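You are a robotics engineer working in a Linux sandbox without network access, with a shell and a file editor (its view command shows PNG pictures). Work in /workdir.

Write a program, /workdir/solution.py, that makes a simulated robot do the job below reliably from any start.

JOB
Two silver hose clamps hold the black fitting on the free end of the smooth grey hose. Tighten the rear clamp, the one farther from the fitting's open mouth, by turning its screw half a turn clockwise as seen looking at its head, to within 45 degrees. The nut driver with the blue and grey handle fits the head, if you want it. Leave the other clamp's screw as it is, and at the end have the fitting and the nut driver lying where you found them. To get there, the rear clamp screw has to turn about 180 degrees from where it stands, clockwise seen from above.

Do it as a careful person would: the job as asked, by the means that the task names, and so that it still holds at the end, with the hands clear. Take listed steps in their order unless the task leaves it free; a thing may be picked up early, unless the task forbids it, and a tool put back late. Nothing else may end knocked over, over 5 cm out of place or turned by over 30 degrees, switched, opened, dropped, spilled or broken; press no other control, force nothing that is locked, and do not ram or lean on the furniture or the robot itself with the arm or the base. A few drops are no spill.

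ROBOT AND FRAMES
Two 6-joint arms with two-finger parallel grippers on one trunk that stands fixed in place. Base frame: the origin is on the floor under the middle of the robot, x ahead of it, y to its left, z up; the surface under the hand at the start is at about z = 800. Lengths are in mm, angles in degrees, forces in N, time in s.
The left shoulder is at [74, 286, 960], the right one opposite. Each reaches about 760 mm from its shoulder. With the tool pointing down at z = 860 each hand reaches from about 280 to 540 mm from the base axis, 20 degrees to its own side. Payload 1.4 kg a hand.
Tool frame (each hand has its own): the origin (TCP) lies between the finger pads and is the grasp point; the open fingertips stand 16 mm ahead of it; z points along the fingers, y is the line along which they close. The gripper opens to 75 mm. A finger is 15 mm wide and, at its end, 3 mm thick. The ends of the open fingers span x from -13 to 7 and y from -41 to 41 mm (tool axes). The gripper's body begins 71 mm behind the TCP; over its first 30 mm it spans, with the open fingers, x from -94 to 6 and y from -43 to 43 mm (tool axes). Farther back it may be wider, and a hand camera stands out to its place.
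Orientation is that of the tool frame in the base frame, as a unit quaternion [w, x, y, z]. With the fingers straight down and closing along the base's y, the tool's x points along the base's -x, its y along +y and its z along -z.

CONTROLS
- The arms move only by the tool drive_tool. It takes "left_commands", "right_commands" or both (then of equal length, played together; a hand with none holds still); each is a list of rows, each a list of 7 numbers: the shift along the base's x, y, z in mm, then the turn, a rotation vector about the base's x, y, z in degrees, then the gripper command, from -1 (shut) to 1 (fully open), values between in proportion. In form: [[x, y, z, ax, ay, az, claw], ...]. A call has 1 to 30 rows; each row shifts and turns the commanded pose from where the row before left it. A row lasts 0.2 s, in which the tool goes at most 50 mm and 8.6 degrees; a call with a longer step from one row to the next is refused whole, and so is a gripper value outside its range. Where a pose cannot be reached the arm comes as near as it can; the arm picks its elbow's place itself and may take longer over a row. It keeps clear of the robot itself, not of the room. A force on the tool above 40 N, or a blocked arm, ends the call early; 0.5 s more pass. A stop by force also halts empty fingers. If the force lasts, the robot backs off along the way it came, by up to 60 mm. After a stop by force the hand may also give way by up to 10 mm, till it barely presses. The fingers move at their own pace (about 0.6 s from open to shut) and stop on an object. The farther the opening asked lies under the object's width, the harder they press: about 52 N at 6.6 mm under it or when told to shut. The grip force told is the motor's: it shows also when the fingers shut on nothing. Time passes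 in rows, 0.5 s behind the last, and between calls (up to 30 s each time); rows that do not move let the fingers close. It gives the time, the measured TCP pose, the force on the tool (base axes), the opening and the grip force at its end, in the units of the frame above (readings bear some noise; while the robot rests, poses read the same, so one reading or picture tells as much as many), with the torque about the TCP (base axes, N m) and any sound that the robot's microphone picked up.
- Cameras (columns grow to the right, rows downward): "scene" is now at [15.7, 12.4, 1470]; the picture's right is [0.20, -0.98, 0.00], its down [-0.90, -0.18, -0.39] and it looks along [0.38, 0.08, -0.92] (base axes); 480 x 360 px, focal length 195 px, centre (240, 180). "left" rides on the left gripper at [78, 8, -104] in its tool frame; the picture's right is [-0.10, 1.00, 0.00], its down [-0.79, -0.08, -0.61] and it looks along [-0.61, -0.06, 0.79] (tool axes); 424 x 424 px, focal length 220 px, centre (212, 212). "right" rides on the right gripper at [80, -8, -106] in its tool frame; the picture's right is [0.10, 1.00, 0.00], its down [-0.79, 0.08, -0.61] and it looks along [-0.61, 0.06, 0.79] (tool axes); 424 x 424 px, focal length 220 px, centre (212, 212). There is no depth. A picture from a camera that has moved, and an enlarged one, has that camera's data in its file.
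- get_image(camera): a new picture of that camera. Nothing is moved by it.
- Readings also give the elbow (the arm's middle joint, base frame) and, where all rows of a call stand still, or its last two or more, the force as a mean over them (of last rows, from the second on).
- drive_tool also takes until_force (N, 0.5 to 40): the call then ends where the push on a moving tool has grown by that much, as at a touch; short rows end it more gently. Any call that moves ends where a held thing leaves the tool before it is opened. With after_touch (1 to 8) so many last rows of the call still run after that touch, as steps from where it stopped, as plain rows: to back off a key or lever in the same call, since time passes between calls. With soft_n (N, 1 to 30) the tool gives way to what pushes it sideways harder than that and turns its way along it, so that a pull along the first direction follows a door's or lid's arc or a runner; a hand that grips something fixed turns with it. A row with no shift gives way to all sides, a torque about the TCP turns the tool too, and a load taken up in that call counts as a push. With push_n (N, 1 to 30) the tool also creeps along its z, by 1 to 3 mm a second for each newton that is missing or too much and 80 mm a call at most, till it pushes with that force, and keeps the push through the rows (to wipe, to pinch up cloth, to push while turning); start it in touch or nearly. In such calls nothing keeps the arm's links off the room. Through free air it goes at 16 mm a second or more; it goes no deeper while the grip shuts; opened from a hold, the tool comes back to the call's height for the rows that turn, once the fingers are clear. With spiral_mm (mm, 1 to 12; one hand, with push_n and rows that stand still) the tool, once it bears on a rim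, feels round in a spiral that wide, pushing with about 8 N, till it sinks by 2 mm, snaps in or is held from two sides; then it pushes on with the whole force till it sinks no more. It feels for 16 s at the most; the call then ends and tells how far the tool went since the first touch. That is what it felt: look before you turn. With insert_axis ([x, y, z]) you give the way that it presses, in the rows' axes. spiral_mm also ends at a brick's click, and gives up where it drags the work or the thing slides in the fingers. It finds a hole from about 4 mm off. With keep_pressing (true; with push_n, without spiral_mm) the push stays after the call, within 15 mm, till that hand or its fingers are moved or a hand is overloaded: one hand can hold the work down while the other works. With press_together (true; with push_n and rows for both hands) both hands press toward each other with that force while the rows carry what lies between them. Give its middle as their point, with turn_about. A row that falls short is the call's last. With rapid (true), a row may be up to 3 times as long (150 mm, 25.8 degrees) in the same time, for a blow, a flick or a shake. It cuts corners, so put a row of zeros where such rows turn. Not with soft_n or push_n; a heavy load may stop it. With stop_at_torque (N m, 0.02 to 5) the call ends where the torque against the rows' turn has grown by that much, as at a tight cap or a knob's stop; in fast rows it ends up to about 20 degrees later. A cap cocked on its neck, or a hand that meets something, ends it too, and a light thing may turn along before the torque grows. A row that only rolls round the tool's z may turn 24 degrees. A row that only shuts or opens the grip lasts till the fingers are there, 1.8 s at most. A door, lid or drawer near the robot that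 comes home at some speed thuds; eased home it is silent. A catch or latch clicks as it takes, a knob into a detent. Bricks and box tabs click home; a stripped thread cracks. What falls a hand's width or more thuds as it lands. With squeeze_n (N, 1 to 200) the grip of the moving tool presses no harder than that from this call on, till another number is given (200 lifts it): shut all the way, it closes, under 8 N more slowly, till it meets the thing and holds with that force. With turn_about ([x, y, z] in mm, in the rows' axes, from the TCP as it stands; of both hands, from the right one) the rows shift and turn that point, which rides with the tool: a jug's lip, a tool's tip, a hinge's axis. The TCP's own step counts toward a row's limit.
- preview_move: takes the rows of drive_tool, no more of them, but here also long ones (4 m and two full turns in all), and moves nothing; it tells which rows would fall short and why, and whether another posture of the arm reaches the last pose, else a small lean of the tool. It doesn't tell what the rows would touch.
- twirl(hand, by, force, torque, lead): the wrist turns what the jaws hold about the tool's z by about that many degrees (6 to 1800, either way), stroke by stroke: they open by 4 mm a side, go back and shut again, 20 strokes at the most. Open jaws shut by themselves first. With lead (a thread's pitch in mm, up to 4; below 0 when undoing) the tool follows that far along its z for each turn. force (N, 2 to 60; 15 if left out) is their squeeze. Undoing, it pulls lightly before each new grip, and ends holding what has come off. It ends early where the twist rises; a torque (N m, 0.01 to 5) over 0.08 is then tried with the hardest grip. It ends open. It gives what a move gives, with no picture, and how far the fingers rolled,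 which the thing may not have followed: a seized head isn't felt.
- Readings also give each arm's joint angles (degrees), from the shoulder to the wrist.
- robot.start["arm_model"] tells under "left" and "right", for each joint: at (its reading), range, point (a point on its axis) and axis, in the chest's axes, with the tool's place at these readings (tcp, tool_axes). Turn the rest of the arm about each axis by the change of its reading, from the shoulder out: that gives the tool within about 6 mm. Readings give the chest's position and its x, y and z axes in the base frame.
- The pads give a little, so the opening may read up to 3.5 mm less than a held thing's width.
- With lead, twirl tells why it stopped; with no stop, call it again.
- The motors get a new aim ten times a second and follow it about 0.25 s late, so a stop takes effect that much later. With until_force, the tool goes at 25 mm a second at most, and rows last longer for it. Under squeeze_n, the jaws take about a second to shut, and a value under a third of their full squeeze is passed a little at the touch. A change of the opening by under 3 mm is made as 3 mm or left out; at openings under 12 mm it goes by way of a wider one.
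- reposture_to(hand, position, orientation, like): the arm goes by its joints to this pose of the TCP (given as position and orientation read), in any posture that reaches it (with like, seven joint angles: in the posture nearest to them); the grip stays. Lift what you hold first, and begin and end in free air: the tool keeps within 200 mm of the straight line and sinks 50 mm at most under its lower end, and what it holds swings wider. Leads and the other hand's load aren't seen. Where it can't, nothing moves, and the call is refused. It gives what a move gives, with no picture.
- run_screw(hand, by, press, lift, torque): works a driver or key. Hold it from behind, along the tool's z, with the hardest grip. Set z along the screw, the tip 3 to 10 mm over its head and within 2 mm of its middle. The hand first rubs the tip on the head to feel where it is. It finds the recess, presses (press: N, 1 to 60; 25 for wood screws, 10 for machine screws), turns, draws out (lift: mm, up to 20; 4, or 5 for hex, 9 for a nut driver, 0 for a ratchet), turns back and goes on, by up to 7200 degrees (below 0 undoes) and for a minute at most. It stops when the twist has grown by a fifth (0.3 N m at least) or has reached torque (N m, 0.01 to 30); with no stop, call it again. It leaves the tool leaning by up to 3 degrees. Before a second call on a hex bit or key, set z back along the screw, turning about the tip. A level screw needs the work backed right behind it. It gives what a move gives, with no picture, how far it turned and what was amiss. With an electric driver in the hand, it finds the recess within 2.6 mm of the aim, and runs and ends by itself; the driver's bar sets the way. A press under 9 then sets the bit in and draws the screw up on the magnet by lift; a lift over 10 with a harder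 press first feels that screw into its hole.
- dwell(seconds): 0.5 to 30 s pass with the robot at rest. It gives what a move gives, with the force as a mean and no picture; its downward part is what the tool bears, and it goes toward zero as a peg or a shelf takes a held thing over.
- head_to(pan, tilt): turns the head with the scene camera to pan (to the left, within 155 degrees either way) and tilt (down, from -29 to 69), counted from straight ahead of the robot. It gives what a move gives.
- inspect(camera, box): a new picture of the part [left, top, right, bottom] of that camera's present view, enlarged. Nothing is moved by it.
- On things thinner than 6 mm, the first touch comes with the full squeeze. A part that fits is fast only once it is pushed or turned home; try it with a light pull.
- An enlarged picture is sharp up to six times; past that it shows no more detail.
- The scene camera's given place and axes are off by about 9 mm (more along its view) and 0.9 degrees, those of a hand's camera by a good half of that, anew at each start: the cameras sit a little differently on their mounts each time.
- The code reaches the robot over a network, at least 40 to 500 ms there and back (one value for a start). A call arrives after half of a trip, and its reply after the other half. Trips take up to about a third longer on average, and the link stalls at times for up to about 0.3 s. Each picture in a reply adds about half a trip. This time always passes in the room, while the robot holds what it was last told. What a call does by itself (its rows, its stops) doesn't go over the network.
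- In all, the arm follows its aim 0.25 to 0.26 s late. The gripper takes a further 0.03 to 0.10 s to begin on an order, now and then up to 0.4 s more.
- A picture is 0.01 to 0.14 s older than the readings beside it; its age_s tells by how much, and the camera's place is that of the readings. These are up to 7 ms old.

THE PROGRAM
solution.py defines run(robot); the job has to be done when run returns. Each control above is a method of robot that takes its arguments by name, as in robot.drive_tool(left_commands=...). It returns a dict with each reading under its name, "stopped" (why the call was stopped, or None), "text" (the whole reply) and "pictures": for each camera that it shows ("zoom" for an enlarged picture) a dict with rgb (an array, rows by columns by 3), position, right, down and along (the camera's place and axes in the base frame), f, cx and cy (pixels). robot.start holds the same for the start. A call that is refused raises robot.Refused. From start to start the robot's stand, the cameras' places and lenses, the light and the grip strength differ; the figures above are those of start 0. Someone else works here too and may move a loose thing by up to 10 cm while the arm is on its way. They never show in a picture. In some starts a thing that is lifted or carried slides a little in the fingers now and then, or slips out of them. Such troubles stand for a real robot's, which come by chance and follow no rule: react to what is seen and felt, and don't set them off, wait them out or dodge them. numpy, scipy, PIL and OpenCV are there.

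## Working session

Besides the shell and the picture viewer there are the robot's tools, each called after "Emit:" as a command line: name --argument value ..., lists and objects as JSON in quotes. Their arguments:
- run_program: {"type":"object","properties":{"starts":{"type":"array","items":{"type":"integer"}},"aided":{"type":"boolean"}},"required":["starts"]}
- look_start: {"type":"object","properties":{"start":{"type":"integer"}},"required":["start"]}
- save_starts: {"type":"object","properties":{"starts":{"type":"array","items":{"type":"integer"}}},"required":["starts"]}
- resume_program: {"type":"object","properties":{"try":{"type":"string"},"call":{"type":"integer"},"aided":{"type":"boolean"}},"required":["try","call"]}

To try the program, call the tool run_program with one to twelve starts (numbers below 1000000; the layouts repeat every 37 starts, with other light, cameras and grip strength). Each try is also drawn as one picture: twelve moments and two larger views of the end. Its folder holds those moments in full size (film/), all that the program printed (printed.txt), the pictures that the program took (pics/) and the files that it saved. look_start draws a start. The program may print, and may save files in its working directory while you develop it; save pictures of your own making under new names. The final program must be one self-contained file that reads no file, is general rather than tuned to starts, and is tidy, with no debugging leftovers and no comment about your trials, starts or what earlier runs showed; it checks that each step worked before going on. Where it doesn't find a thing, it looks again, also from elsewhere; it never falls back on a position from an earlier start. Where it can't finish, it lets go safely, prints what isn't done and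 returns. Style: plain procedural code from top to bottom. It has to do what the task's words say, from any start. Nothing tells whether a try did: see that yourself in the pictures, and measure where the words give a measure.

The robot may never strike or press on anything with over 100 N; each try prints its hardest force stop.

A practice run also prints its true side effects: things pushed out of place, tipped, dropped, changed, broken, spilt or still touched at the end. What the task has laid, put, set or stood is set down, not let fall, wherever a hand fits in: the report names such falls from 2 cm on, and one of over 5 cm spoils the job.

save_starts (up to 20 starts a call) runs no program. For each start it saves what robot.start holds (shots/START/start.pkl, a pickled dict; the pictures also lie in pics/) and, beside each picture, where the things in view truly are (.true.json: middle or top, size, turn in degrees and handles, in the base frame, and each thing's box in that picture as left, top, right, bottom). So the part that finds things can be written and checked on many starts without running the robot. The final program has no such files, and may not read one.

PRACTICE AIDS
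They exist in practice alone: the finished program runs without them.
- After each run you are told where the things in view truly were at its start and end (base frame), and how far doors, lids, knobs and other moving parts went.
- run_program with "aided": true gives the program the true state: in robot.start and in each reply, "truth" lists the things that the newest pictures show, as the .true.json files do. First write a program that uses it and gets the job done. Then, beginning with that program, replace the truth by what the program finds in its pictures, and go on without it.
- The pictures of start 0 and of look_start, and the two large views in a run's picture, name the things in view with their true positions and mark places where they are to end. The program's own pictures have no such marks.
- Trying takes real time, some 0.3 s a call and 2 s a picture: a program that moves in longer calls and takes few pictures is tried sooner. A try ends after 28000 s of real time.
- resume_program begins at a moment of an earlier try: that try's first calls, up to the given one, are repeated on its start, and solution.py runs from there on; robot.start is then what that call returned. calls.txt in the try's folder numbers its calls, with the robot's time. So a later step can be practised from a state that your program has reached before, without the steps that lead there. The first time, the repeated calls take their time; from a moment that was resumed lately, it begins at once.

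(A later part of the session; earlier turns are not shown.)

```bash
cd /workdir && diff final.py solution.py && echo same && wc -l solution.py && cat solution.py
```

```text
same
650 solution.py
"""Turn the rear hose clamp's screw half a turn clockwise with the right hand's fingers.

The scene camera finds the fitting. The hand camera then measures the screw's head against the
fingertips. The fingers turn the hexagon in short strokes, and after each stroke the slot in
the head tells how far the screw has really gone. The nut driver is left where it lies.

Lengths are in mm, angles in degrees. A clamp's pose is a rotation R and a place t in the base
frame. Its own frame has the origin on top of the rear screw's head, z into the screw, y toward
the fitting's mouth and x away from the hose.
"""
import cv2
import numpy as np
from scipy.optimize import least_squares
from scipy.spatial.transform import Rotation

HALF_TURN = 180
SURFACE_Z = 800
LANE_X, LANE_Z = 230, 1000          # close to the trunk, the hand passes sideways clear of the room
DOWN = np.diag([-1.0, 1.0, -1.0])   # fingers straight down
HOVER_LEAN = 12                     # fingers pointing a little ahead keep the wrist off its stop
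WIDE, READY, LOOSE = 75, 20, 14     # openings: full, going down round the head, coming off it
TIP = np.array([1.0, 0, 16])        # the middle of the fingertips in the tool frame
GRIP_DEPTH = 3.0                    # the fingertips under the top of the head
FIRST_ROLL, LAST_ROLL = -35, 50     # between these rolls the fingers stay clear of the band

# The rear and the front band: radius, centre, angle of one slot, angle from slot to slot.
BANDS = ((13.7, (-17.3, 0.0, 15.45), -0.4, 12.17), (12.05, (-19.0, 15.6, 15.65), -4.2, 12.15))
BAND_WIDTH = 11.4
HEAD_RADIUS, HEAD_HEIGHT, FLANGE_RADIUS = 4.62, 4.9, 5.06

# A finger in the tool frame, y counted outward from its pad: the outline of its end
# (from, to, number of samples) and the corners of its whole bulk.
FINGER_EDGES = (((7.15, 3.13, 13.6), (7.35, 6.64, -7.4), 14), ((6.0, 0, 15.4), (-3.2, 0, 15.4), 7),
                ((-4.25, 0, 15.0), (-12.7, 0, 4.9), 7), ((6.4, 0.2, 15.95), (6.6, 2.1, 16.05), 10))
FINGER_BULK = np.array([(x, y, z) for x, thick, z in ((7, 3, 16), (-4, 3, 16), (8, 9, -14), (10, 16, -34),
                                                      (-35, 12, -20)) for y in (0, thick)], float)
CAMERA_AXES = ('right', 'down', 'along')


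class Trouble(Exception):
    """A step did not work."""


# ---------------------------------------------------------------- geometry

def unit(v):
    v = np.asarray(v, float)
    return v / np.linalg.norm(v, axis=-1, keepdims=True)


def turn(x=0.0, y=0.0, z=0.0):
    return Rotation.from_rotvec([x, y, z], degrees=True).as_matrix()


def wrap(angle, period):
    return (angle + period / 2) % period - period / 2


def ring(radius, angle, z=0.0):
    a = np.radians(angle)
    return np.stack(np.broadcast_arrays(radius * np.cos(a), radius * np.sin(a), z), -1)


def grid(spans, steps):
    axes = [np.arange(-span, span + 1e-6, step) for span, step in zip(spans, steps)]
    return np.stack(np.meshgrid(*axes, indexing='ij'), -1).reshape(-1, len(axes))


# ---------------------------------------------------------------- pictures

def project(pic, points):
    d = points - pic['position']
    scale = pic['f'] / (d @ pic['along'])
    return np.stack([pic['cx'] + scale * (d @ pic['right']), pic['cy'] + scale * (d @ pic['down'])], -1)


def project_edges(pic, points, tangents):
    """Places and normals, in the picture, of short pieces of edge."""
    uv = project(pic, points)
    d = unit(project(pic, points + 0.1 * tangents) - uv)
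    return uv, np.stack([-d[:, 1], d[:, 0]], 1)


def view_axes(pic, point):
    """Rows: across the picture, down the picture and along the line of sight to the point."""
    ray = unit(point - pic['position'])
    across = unit(np.cross(pic['down'], ray))
    return np.array([across, np.cross(ray, across), ray])


def pixels_per_mm(pic, point):
    return pic['f'] / ((point - pic['position']) @ pic['along'])


def picture_size(pic):
    return np.array(pic['rgb'].shape[1::-1])


def brightness(pic, blur):
    return cv2.GaussianBlur(np.sqrt(pic['rgb'].astype(np.float32).mean(2) + 4), (0, 0), blur)


def gradient(pic, blur):
    grey = brightness(pic, blur)
    return np.dstack([cv2.Sobel(grey, cv2.CV_32F, dx, 1 - dx, scale=1 / 8) for dx in (1, 0)])


def sample(image, uv):
    """Values of the image at a two-dimensional array of places."""
    parts = np.array_split((uv - 0.5).astype(np.float32), 1 + len(uv) // 30000)
    return np.concatenate([cv2.remap(image, part, None, cv2.INTER_LINEAR) for part in parts])


# ---------------------------------------------------------------- the clamps' shape

def pieces(a, b, normal, signed):
    """Pieces of edge from a to b. Columns: middle, tangent, surface normal, whether the bright side is known."""
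    return np.c_[(a + b) / 2, unit(b - a), np.broadcast_to(normal, a.shape), np.full(len(a), signed)]


def band_edges():
    """The rims and the slanted slots of both bands."""
    out = []
    for radius, centre, first, pitch in BANDS:
        rim = np.arange(-70, 100, 5.0)
        slots = first + pitch * np.arange(-5, 8)

        def outward(angle):
            return -ring(1, angle)[:, [1, 2, 0]]

        def on_band(angle, y):
            return centre + radius * outward(angle) + (0, y, 0)

        def on_slot(along, across):
            return on_band(slots + np.degrees((0.46 * across - 0.72 * along) / radius), 2.85 * along)

        for side in (-1, 1):
            y = side * BAND_WIDTH / 2
            out.append(pieces(on_band(rim - side, y), on_band(rim + side, y), outward(rim), True))
            out.append(pieces(on_slot(side, 0.3 * side), on_slot(side, -0.3 * side), outward(slots), True))
            out += [pieces(on_slot(f - 0.1 * side, side), on_slot(f + 0.1 * side, side), outward(slots), True)
                    for f in (-0.5, 0.5)]
    return np.vstack(out)


def head_edges(spin):
    """The flange and the chamfered hexagon of the rear screw, turned by spin."""
    up = np.array([0, 0, -1.0])
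    around = np.arange(0, 360, 10.0)
    corners = spin + 30 + 60 * np.arange(6.0)
    sides = ring(1, corners + 30)
    out = [pieces(ring(FLANGE_RADIUS, around - 1, HEAD_HEIGHT), ring(FLANGE_RADIUS, around + 1, HEAD_HEIGHT),
                  ring(0.8, around) + 0.6 * up, False)]
    for radius, z, normal in ((HEAD_RADIUS - 0.55, 0, up), (HEAD_RADIUS, 0.92, unit(sides + up)),
                              (HEAD_RADIUS, HEAD_HEIGHT, sides)):
        a, b = ring(radius, corners, z), ring(radius, corners + 60, z)
        out += [pieces(a + (b - a) * (f - 0.01), a + (b - a) * (f + 0.01), normal, False)
                for f in (0.15, 0.3, 0.7, 0.85)]
    out += [pieces(ring(HEAD_RADIUS, corners, z), ring(HEAD_RADIUS, corners, z + 0.1), ring(1, corners), False)
            for z in (1.8, 2.8, 3.8)]
    return np.vstack(out)


def clamp_shades():
    """Places with how bright they are: grey hose, silver bands and head, black fitting, dark bench."""
    profile = ((-26, 11.5, 0.7), (-20, 11.5, 0.7), (-14, 11.5, 0.7), (-8.5, 11.5, 0.6), (-4, 13.7, 1), (0, 13.7, 0.8),
               (4, 13.7, 1), (7.8, 11.5, 0.55), (11.5, 12, 1), (15.5, 12, 0.8), (19.5, 12, 1), (24, 15, 0.3),
               (29, 16, 0.25), (36, 13, 0.25), (44, 12, 0.2), (52, 12, 0.2))
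    out = [(-18 - radius * np.sin(a), y, 15.5 - radius * np.cos(a), shade)
           for y, radius, shade in profile for a in np.radians([-25, 0, 20, 40])]
    out += [(x, y, z, 0.95) for x in (-1.5, 1.5) for y in (-1.5, 1.5) for z in (0, 3)]
    out += [(x, y, 15, shade) for x, shade in ((-46, 0.35), (-38, 0.35), (16, 0.2)) for y in range(-20, 41, 6)]
    out += [(0, y, 12, 0.15) for y in (-26, -20, -14, -10, 26, 32)]
    out = np.array(out)
    return out[:, :3], unit(out[:, 3] - out[:, 3].mean())


# ---------------------------------------------------------------- finding the clamps by their shades

def match_shades(pic, places, turns):
    """For each place the best correlation with the clamps' shades, and the turn that gives it."""
    points, shades = clamp_shades()
    grey = brightness(pic, max(0.7, 1.2 * pixels_per_mm(pic, places.mean(0))))
    scores = []
    for R in turns:
        seen = sample(grey, project(pic, places[:, None] + points @ R.T))
        seen -= seen.mean(1, keepdims=True)
        scores.append(seen @ shades / np.sqrt((seen ** 2).sum(1) + len(shades)))
    return np.max(scores, 0), np.array(turns)[np.argmax(scores, 0)]


def refine_shades(pic, R, t):
    """The correlation and the pose near R, t that suits the shades best."""
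    for size in (2, 1):
        places = t + size * grid((3, 3), (1, 1)) @ view_axes(pic, t)[:2]
        scores, turns = match_shades(pic, places, [R @ turn(*size * a) for a in grid((6, 6, 4), (6, 6, 4))])
        R, t = turns[scores.argmax()], places[scores.argmax()]
    return scores.max(), R, t


def likely_clamps(pic, centre, spans):
    """The likeliest poses in a level patch round centre, lying any way round with the rear screw up."""
    places = centre + grid((*spans, 0), (3, 3, 1))
    uv = project(pic, places)
    places = places[((uv > 0) & (uv < picture_size(pic))).all(1)]
    if not len(places):
        return []
    scores, turns = match_shades(pic, places, [turn(z=yaw) @ DOWN for yaw in range(0, 360, 15)])
    found = []
    for _ in range(3):
        best = scores.argmax()
        found.append(refine_shades(pic, turns[best], places[best]))
        scores[np.linalg.norm(places - places[best], axis=1) < 25] = -1
    return [pose for _, *pose in sorted(found, key=lambda f: -f[0])]


# ---------------------------------------------------------------- measuring the clamps by their edges

def facing(pic, R, t, edges, behind_screw=False):
    """The edges that face the camera; of those that lie behind the screw, the ones it does not hide."""
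    points = edges[:, :3]
    sight = unit((pic['position'] - t) @ R - points)
    keep = (sight * edges[:, 6:9]).sum(1) > 0.3
    if behind_screw:
        for z in (0.5, 2.5, 4.5, 7, 10, 14, 18):
            way = (z - points[:, 2]) / sight[:, 2]
            keep &= (way < 0) | (np.linalg.norm(points[:, :2] + way[:, None] * sight[:, :2], axis=1) > 5.8)
    return edges[keep]


def in_view(pic, R, t, edges):
    """The edges that lie in the picture's free area."""
    u, v = np.clip(project(pic, edges[:, :3] @ R.T + t), 0, picture_size(pic) - 1).astype(int).T
    return edges[pic['free'][v, u] > 0]


def edge_guesses(pic, R, t, span, depths):
    """The likeliest places and spins (modulo 60), within span of t across the view and at these depths."""
    step = max(1, round(0.3 * pixels_per_mm(pic, t)))
    reach = int(span * pixels_per_mm(pic, t) / step) * step
    pad = reach + 2
    grad = gradient(pic, 1.0)
    grad /= np.sqrt((grad ** 2).sum(2, keepdims=True) + 0.15 ** 2)
    slack = cv2.getStructuringElement(cv2.MORPH_ELLIPSE, (2 * step + 1, 2 * step + 1))
    directions = ring(1, np.arange(0, 360, 15))[:, :2].astype(np.float32)
    signed = np.where(pic['free'] > 0, [cv2.dilate(np.clip(grad @ d, 0, 1) ** 4, slack) for d in directions], 0.3)
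    signed = np.pad(signed, ((0, 0), (2 * pad, 2 * pad), (2 * pad, 2 * pad)), constant_values=0.3)
    either = np.maximum(signed[:12], signed[12:])

    def votes(edges, place, maps):
        uv, normal = project_edges(pic, edges[:, :3] @ R.T + place, edges[:, 3:6] @ R.T)
        uv = np.clip(uv, -pad, picture_size(pic) + pad).astype(int) + 2 * pad
        bins = np.round(np.degrees(np.arctan2(normal[:, 1], normal[:, 0])) / 15).astype(int) % len(maps)
        return np.mean([maps[k, v - reach:v + reach + 1:step, u - reach:u + reach + 1:step]
                        for (u, v), k in zip(uv, bins)], 0)

    spins = np.arange(0, 60, 10.0)
    found = []
    for depth in depths:
        place = t + depth * view_axes(pic, t)[2]
        heads = np.array([votes(facing(pic, R, place, head_edges(spin)), place, either) for spin in spins])
        score = heads.max(0) + votes(facing(pic, R, place, band_edges(), True), place, signed)
        for v, u in np.argwhere(score == cv2.dilate(score, np.ones((7, 7)))):
            across, down = (np.array([u, v]) * step - reach) / pixels_per_mm(pic, place)
            shifted = place + across * pic['right'] + down * pic['down']
            found.append((score[v, u], shifted, spins[heads[:, v, u].argmax()]))
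    return [guess for _, *guess in sorted(found, key=lambda f: -f[0])[:4]]


def nearest_edges(pic, grad, R, t, edges, reach):
    """For each piece of edge: its normal, the nearest edge in the picture, how far off and how strong that is."""
    uv, normal = project_edges(pic, edges[:, :3] @ R.T + t, edges[:, 3:6] @ R.T)
    steps = np.arange(-reach, reach + 0.01, 0.5)
    lines = uv[:, None] + steps[:, None] * normal[:, None]
    along = (normal[:, ::-1] * (1, -1))[:, None]
    slope = np.mean([(sample(grad, lines + a * along) * normal[:, None]).sum(2) for a in (-1.5, 0, 1.5)], 0)
    slope = np.where(edges[:, 9:] > 0, slope, np.abs(slope))
    before, here, after = slope[:, :-2], slope[:, 1:-1], slope[:, 2:]
    peaks = np.where((here >= before) & (here > after), np.clip(here, 0, None), 0)
    best = np.arange(len(uv)), np.argmax(peaks * np.exp(-(steps[1:-1] / reach) ** 2), 1)
    bend = np.minimum(before[best] - 2 * here[best] + after[best], -1e-6)
    off = steps[1:-1][best[1]] + 0.25 * np.clip((before[best] - after[best]) / bend, -1, 1)
    return normal, uv + off[:, None] * normal, off, peaks[best]


def fit_edges(pic, R, t, spin):
    """Pull the shape on to the picture's edges. Gives the share of edges met, the pose and the spin."""
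    grad = gradient(pic, 1.0)
    guess = R, t, spin
    for reach in (7, 5, 4, 3, 2, 2):
        bands = in_view(pic, R, t, facing(pic, R, t, band_edges(), True))
        head = in_view(pic, R, t, facing(pic, R, t, head_edges(spin)))
        if len(bands) < 50 or len(head) < 25:
            return 0.0, *guess
        normal, goal, off, strength = nearest_edges(pic, grad, R, t, np.vstack([bands, head]), reach)
        weight = np.sqrt(np.clip(strength / 0.3, 0, 1))

        def misses(x):
            points = np.vstack([bands[:, :3], head[:, :3] @ turn(z=10 * x[6]).T])
            uv = project(pic, points @ (R @ turn(*3 * x[:3])).T + t + x[3:6])
            return np.r_[weight * ((uv - goal) * normal).sum(1), 0.1 * x]

        x = least_squares(misses, np.zeros(7), loss='cauchy', f_scale=reach / 3, max_nfev=8).x
        R, t, spin = R @ turn(*3 * x[:3]), t + x[3:6], spin + 10 * x[6]
    if Rotation.from_matrix(R @ guess[0].T).magnitude() > np.radians(20):
        return 0.0, *guess
    met = (np.abs(off) < 1) & (weight > 0.4)
    return 0.6 * met[:len(bands)].mean() + 0.4 * met[len(bands):].mean(), R, t, spin


def track_clamp(pic, R, t, span, depths=(-7, 0, 7)):
    """The best fit for a clamp whose turn is known and whose place is known to within span."""
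    return max((fit_edges(pic, R, *guess) for guess in edge_guesses(pic, R, t, span, depths)), key=lambda f: f[0])
< truncated lines 317-320 >
...Like track_clamp, but a middling fit may be off by one of the bands' slots, so those are tried too."""
    fits = [track_clamp(pic, R, t, span)]
    if fits[0][0] < 0.83:
        fits += [track_clamp(pic, R @ turn(y=tilt), t, span) for tilt in (-12, 12)]
    return max(fits, key=lambda f: f[0])


def acquire_clamp(pic, R, t):
    """Fit a clamp whose pose is known only roughly. Gives shades' and edges' scores summed, and the pose."""
    places = t + grid((36, 36), (2, 2)) @ view_axes(pic, t)[:2]
    scores, turns = match_shades(pic, places, [R @ turn(z=yaw) for yaw in (-10, 0, 10)])
    shading, R, t = refine_shades(pic, turns[scores.argmax()], places[scores.argmax()])
    depths = np.linalg.norm(t - pic['position']) * np.linspace(-0.1, 0.1, 7)
    _, R, t, _ = max((track_clamp(pic, R @ turn(y=tilt), t, 5, depths) for tilt in (-7, 0, 7)), key=lambda f: f[0])
    edges, R, t, _ = follow_clamp(pic, R, t, 5)
    return shading + edges, R, t


def slot_angle(pic, R, t, spin):
    """Which of the hexagon's three directions the slot runs in, and how many times clearer it is than the next."""
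    grey = brightness(pic, 0.8)
    along, across = np.r_[-3.2:-1.4:18j, 1.4:3.2:18j], np.linspace(-0.9, 0.9, 19)
    evidence = []
    for angle in spin + np.array([0, 60, 120]):
        points = ring(along[:, None], angle) + ring(across[None], angle + 90)
        slope = np.diff(sample(grey, project(pic, points @ R.T + t)), axis=1)
        evidence.append(min(np.abs(np.median(half, 0)).sum() for half in np.split(slope, 2)))
    _, second, first = np.sort(evidence) + 0.1
    return wrap(spin + 60 * np.argmax(evidence), 180), first / second


# ---------------------------------------------------------------- the fingers in the hand camera

def mask_fingers(pic, offset):
    """Strike what the fingers hide from the picture's free area."""
    p, R, width = pic['hand']
    for side in (-1, 1):
        corners = project(pic, ((FINGER_BULK + (0, width / 2, 0)) * (1, side, 1) + offset) @ R.T + p)
        outline = cv2.convexHull(corners.astype(np.int32))
        cv2.fillConvexPoly(pic['free'], outline, 0)
        cv2.polylines(pic['free'], [outline], True, 0, 7)


def finger_offset(views):
    """How far from their read place the hand camera shows the fingers (tool axes), and how well they match."""
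    outline = np.vstack([np.linspace(a, b, 2 * n + 1)[1::2] for a, b, n in FINGER_EDGES])
    tangents = np.vstack([[unit(np.subtract(b, a))] * n for a, b, n in FINGER_EDGES])
    p, R, _ = views[0]['hand']
    axes = view_axes(views[0], p + R @ TIP) @ R
    best = np.zeros(3)
    for spans, steps, blur in (((14, 16, 28), (0.7, 0.7, 2), 3.0), ((1, 1.5, 3), (0.17, 0.17, 0.5), 1.5)):
        offsets = best + grid(spans, steps) @ axes
        score = 0
        for pic in views:
            p, R, width = pic['hand']
            grad = gradient(pic, max(1.0, blur * pic['f'] / 1000))
            for side in ((1, -1, 1), (1, 1, 1)):
                points = (outline + (0, width / 2, 0)) * side @ R.T + p
                _, normal = project_edges(pic, points + R @ best, tangents * side @ R.T)
                seen = sample(grad, project(pic, points + (offsets @ R.T)[:, None]))
                score = score + ((seen * normal).sum(2) ** 2 / ((seen ** 2).sum(2) + 0.03 ** 2)).mean(1)
        best = offsets[score.argmax()]
    return best, score.max() / (2 * len(views))


# ---------------------------------------------------------------- moving

def hand_pose(state, hand='right'):
    w, x, y, z = state['reading'][hand + '_orientation']
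    return np.array(state['reading'][hand + '_position'], float), Rotation.from_quat([x, y, z, w]).as_matrix()


def drive(robot, state, width, shift=(0, 0, 0), rotation=(0, 0, 0), hand='right', step=25, angle=6):
    """Shift and turn the hand (base axes) with the fingers told to the given opening."""
    count = int(np.clip(np.ceil(max(np.linalg.norm(shift) / step, np.linalg.norm(rotation) / angle)), 1, 30))
    claw = np.clip(2 * width / WIDE - 1, -1, 1)
    row = [float(v) for v in (*np.divide(shift, count), *np.divide(rotation, count), claw)]
    state['reading'] = robot.drive_tool(**{hand + '_commands': [row] * count})
    if state['reading']['stopped']:
        state['bumped'] = True
        raise Trouble('the %s arm was stopped (%s)' % (hand, state['reading']['stopped']))


def move_to(robot, state, place, R, width, within, hand='right', step=25):
    """Go to a pose, adding what the soft joints leave missing until the reading is that near."""
    for _ in range(6):
        p, now = hand_pose(state, hand)
        drive(robot, state, width, place - p, Rotation.from_matrix(R @ now.T).as_rotvec(degrees=True), hand, step)
        miss = np.linalg.norm(hand_pose(state, hand)[0] - place)
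        if miss < within:
            return
    if miss > within + 10:
        raise Trouble('the %s hand does not reach %s' % (hand, np.round(place)))


def set_fingers(robot, state, width):
    for _ in range(3):
        drive(robot, state, width)
        if abs(state['reading']['right_width'] - width) < 3:
            return
    raise Trouble('the fingers do not go to %.0f mm' % width)


def lift_off(robot, state, height):
    """Loosen the fingers and draw them back along their own axis."""
    width = max(LOOSE, state['reading']['right_width'])
    set_fingers(robot, state, width)
    p, R = hand_pose(state)
    move_to(robot, state, p - height * R[:, 2], R, width, 5, step=6)


def withdraw(robot, state):
    """Bring the right hand up and straight back to the lane."""
    if hand_pose(state)[0][2] < SURFACE_Z + 110:
        lift_off(robot, state, 40)
    move_to(robot, state, np.array([LANE_X, hand_pose(state)[0][1], LANE_Z]), DOWN, WIDE, 15)


def go_along_lane(robot, state, y):
    move_to(robot, state, np.array([LANE_X, y, LANE_Z]), DOWN, WIDE, 15)


def hold_over(robot, state, roll, clearance, width, within=2.5):
    """Put the fingertips that far over the screw's head, rolled about its axis."""
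    R, t = state['clamp']
    R = R @ turn(z=roll)
    move_to(robot, state, t - R @ (state['offset'] + TIP + (0, 0, clearance)), R, width, within, step=8)


# ---------------------------------------------------------------- looking

def camera_mount(state):
    """The right hand's camera in the tool frame."""
    pic = state['reading']['pictures']['right']
    p, R = hand_pose(state)
    return dict(pic, position=(pic['position'] - p) @ R, **{axis: pic[axis] @ R for axis in CAMERA_AXES})


def look(robot, state, camera, point, size):
    """An enlarged picture that shows about size mm round the point, with its free area."""
    mount = state['mount']
    p, R = hand_pose(state)
    on_hand = dict(mount, position=p + R @ mount['position'], **{axis: R @ mount[axis] for axis in CAMERA_AXES})
    whole = state['scene'] if camera == 'scene' else on_hand
    full = picture_size(whole)
    box = (full * np.clip(size * pixels_per_mm(whole, point) / full[1], 1 / 6, 1)).astype(int)
    corner = np.clip(project(whole, point) - box / 2, 0, full - box).astype(int)
    pic = robot.inspect(camera=camera, box=[int(v) for v in (*corner, *corner + box)])['pictures']['zoom']
    pic['free'] = np.pad(np.ones(picture_size(pic)[::-1] - 12, np.float32), 6)
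    if camera != 'scene':
        R = sum(np.outer(pic[axis], mount[axis]) for axis in CAMERA_AXES)
        pic['hand'] = pic['position'] - R @ mount['position'], R, state['reading']['right_width']
        mask_fingers(pic, state['offset'])
    return pic


def search(robot, state, camera, centre, spans):
    """The clamp's pose if that camera shows it in the patch round centre, else None."""
    for R, t in likely_clamps(look(robot, state, camera, centre, 2.2 * min(spans)), centre, spans):
        score, R, t = acquire_clamp(look(robot, state, camera, t + R @ (-10, 10, 0), 130), R, t)
        if score > 1.5:
            return R, t
    return None


def observe(robot, state):
    """Measure the clamp and the slot anew. Gives the top of the head as seen from the fingertips (tool axes)."""
    R, t = state['clamp']
    for size, span in ((52, 12), (80, 24)):
        pic = look(robot, state, 'right', t + R @ (-9, 4, 4), size)
        edges, seen_R, seen_t, spin = follow_clamp(pic, R, t, span)
        if edges > 0.68:
            state['clamp'] = seen_R, seen_t
            state['slot_seen'] = slot_angle(pic, seen_R, seen_t, spin)
            p, now, _ = pic['hand']
            return (seen_t - p) @ now - state['offset'] - TIP
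    raise Trouble('the clamp is lost from view')


# ---------------------------------------------------------------- the steps of the job

def survey(robot, state):
    """Find the clamp on the bench: with the scene camera, else with the hand camera from the lane."""
    go_along_lane(robot, state, -300)
    for pan, tilt, x, y in ((0, 55, 430, -140), (-25, 62, 430, -240), (15, 50, 480, 0)):
        state['reading'] = robot.head_to(pan=pan, tilt=tilt)
        state['scene'] = robot.get_image(camera='scene')['pictures']['scene']
        found = search(robot, state, 'scene', np.array([x, y, SURFACE_Z + 35]), (190, 230))
        if found:
            return found
    for y in (-200, -60):
        go_along_lane(robot, state, y)
        found = search(robot, state, 'right', np.array([430, y, SURFACE_Z + 35]), (160, 160))
        if found:
            return found
    raise Trouble('the fitting with its two clamps was not found')


def approach(robot, state):
    """Bring the right hand from the lane over the rear screw, and find that again with the hand camera."""
    R, t = survey(robot, state)
    yaw = np.degrees(np.arctan2(-R[0, 1], R[1, 1]))
    R = turn(y=-HOVER_LEAN) @ turn(z=yaw) @ DOWN
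    hover = t - 85 * R[:, 2]
    go_along_lane(robot, state, hover[1])
    move_to(robot, state, hover, R, WIDE, 10)
    state['clamp'] = search(robot, state, 'right', t, (120, 120))
    if not state['clamp']:
        raise Trouble('the hand camera does not show the clamp')


def measure_fingers(robot, state):
    """Find where the fingers are in the hand camera's view, from pictures at several openings."""
    views = []
    for clearance, width in ((36, WIDE), (36, 30), (24, 50), (24, 26), (30, WIDE), (20, 36)):
        hold_over(robot, state, 0, clearance, width, 8)
        set_fingers(robot, state, width)
        p, R = hand_pose(state)
        views.append(look(robot, state, 'right', p + R @ (TIP - (0, 0, 4)), width + 34))
        before = state['offset']
        state['offset'], match = finger_offset(views)
        if len(views) >= 4 and match > 0.55 and np.linalg.norm(state['offset'] - before) < 1.2:
            return
    raise Trouble('the fingers cannot be made out in the hand camera')


def read_slot(robot, state):
    """The angle (modulo 180) of the slot in the head, seen from several sides until it is certain."""
    seen = []
    for roll in (0, 25, -25, 45, -10):
        hold_over(robot, state, roll, 18, 36)
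        observe(robot, state)
        seen.append(state['slot_seen'])
        angle = max(seen, key=lambda s: s[1])[0]
        odds = np.prod([clear if abs(wrap(other - angle, 180)) < 15 else 1 / clear for other, clear in seen])
        if odds > 10:
            return angle
    raise Trouble("the slot in the screw's head cannot be made out")


def measure_turn(robot, state):
    """Add to the screw's turn what the slot has moved since it was last read."""
    slot = read_slot(robot, state)
    if state['slot'] is None:
        state['found_at'] = state['clamp'][1]
    else:
        likely = state['rolled'] / 2
        state['turned'] += likely + wrap(slot - state['slot'] - likely, 180)
    state['slot'], state['rolled'] = slot, 0.0


def straddle(robot, state, roll):
    """Lower the open fingers on either side of the head. Tells whether they stand right to grip it."""
    hold_over(robot, state, roll, 12, READY)
    start, R = hand_pose(state)
    asked = 0.0
    for _ in range(12):
        x, y, z = observe(robot, state) + (0, 0, GRIP_DEPTH)
        centred = abs(x) < 2.5 and abs(y) < 2.5
        held_up = asked - (hand_pose(state)[0] - start) @ R[:, 2] > 14
        if z < -3 or held_up:
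            return False
        if centred and z < 1.5:
            return True
        sink = min(0.8 * z, 6) if centred else 0
        asked += sink
        drive(robot, state, READY, R @ (0.7 * x, 0.7 * y, sink), step=3)
    return False


def grip(robot, state):
    """Shut the fingers. Tells whether they hold something as wide as the head."""
    for _ in range(3):
        drive(robot, state, 0)
        if state['reading']['right_width'] < 9 and state['reading']['right_finger_force'] > 20:
            return state['reading']['right_width'] > 4.5
    return False


def stroke(robot, state):
    """Grip the head and turn it clockwise, by what is missing or as far as the fingers have room."""
    roll = (state['slot'] - FIRST_ROLL) % 60 + FIRST_ROLL
    if straddle(robot, state, roll) and grip(robot, state):
        state['rolled'] = min(HALF_TURN - state['turned'], LAST_ROLL - roll)
        drive(robot, state, 0, rotation=state['rolled'] * hand_pose(state)[1][:, 2], angle=4)
    lift_off(robot, state, 20)


def tighten(robot, state):
    """Turn the screw stroke by stroke until its slot shows the half turn."""
    measure_turn(robot, state)
    for _ in range(9):
        if state['turned'] > HALF_TURN - 10:
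            return
        stroke(robot, state)
        measure_turn(robot, state)
    if state['turned'] <= HALF_TURN - 10:
        raise Trouble('the screw does not follow the fingers')


def attempt(robot, state, *steps):
    """Take the steps in order. Tells whether all of them worked, and prints why if not."""
    try:
        for step in steps:
            step(robot, state)
    except (Trouble, robot.Refused) as trouble:
        print('A step failed: %s.' % trouble)
        return False
    return True


def park_left_hand(robot, state):
    move_to(robot, state, np.array([320, 330, LANE_Z]), DOWN, WIDE, 30, 'left')


def run(robot):
    state = {'reading': robot.start, 'offset': np.zeros(3), 'slot': None, 'rolled': 0.0, 'turned': 0.0, 'bumped': False}
    state['mount'] = camera_mount(state)
    done = False
    clear = attempt(robot, state, park_left_hand, withdraw)
    for _ in range(3):
        if done or not clear or state['bumped']:
            break
        done = attempt(robot, state, approach, measure_fingers, tighten)
        clear = attempt(robot, state, withdraw)

    if done and abs(state['turned'] - HALF_TURN) < 45:
        print('The rear clamp screw is turned by %.0f degrees.' % state['turned'])
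    else:
        print('Not done: the rear clamp screw was last measured at %.0f of %d degrees.' % (state['turned'], HALF_TURN))
    if done and np.linalg.norm(state['clamp'][1] - state['found_at']) > 25:
        print('Not done: the fitting no longer lies where it was found.')
    if not clear:
        print('Not done: the hands could not be drawn clear.')
```

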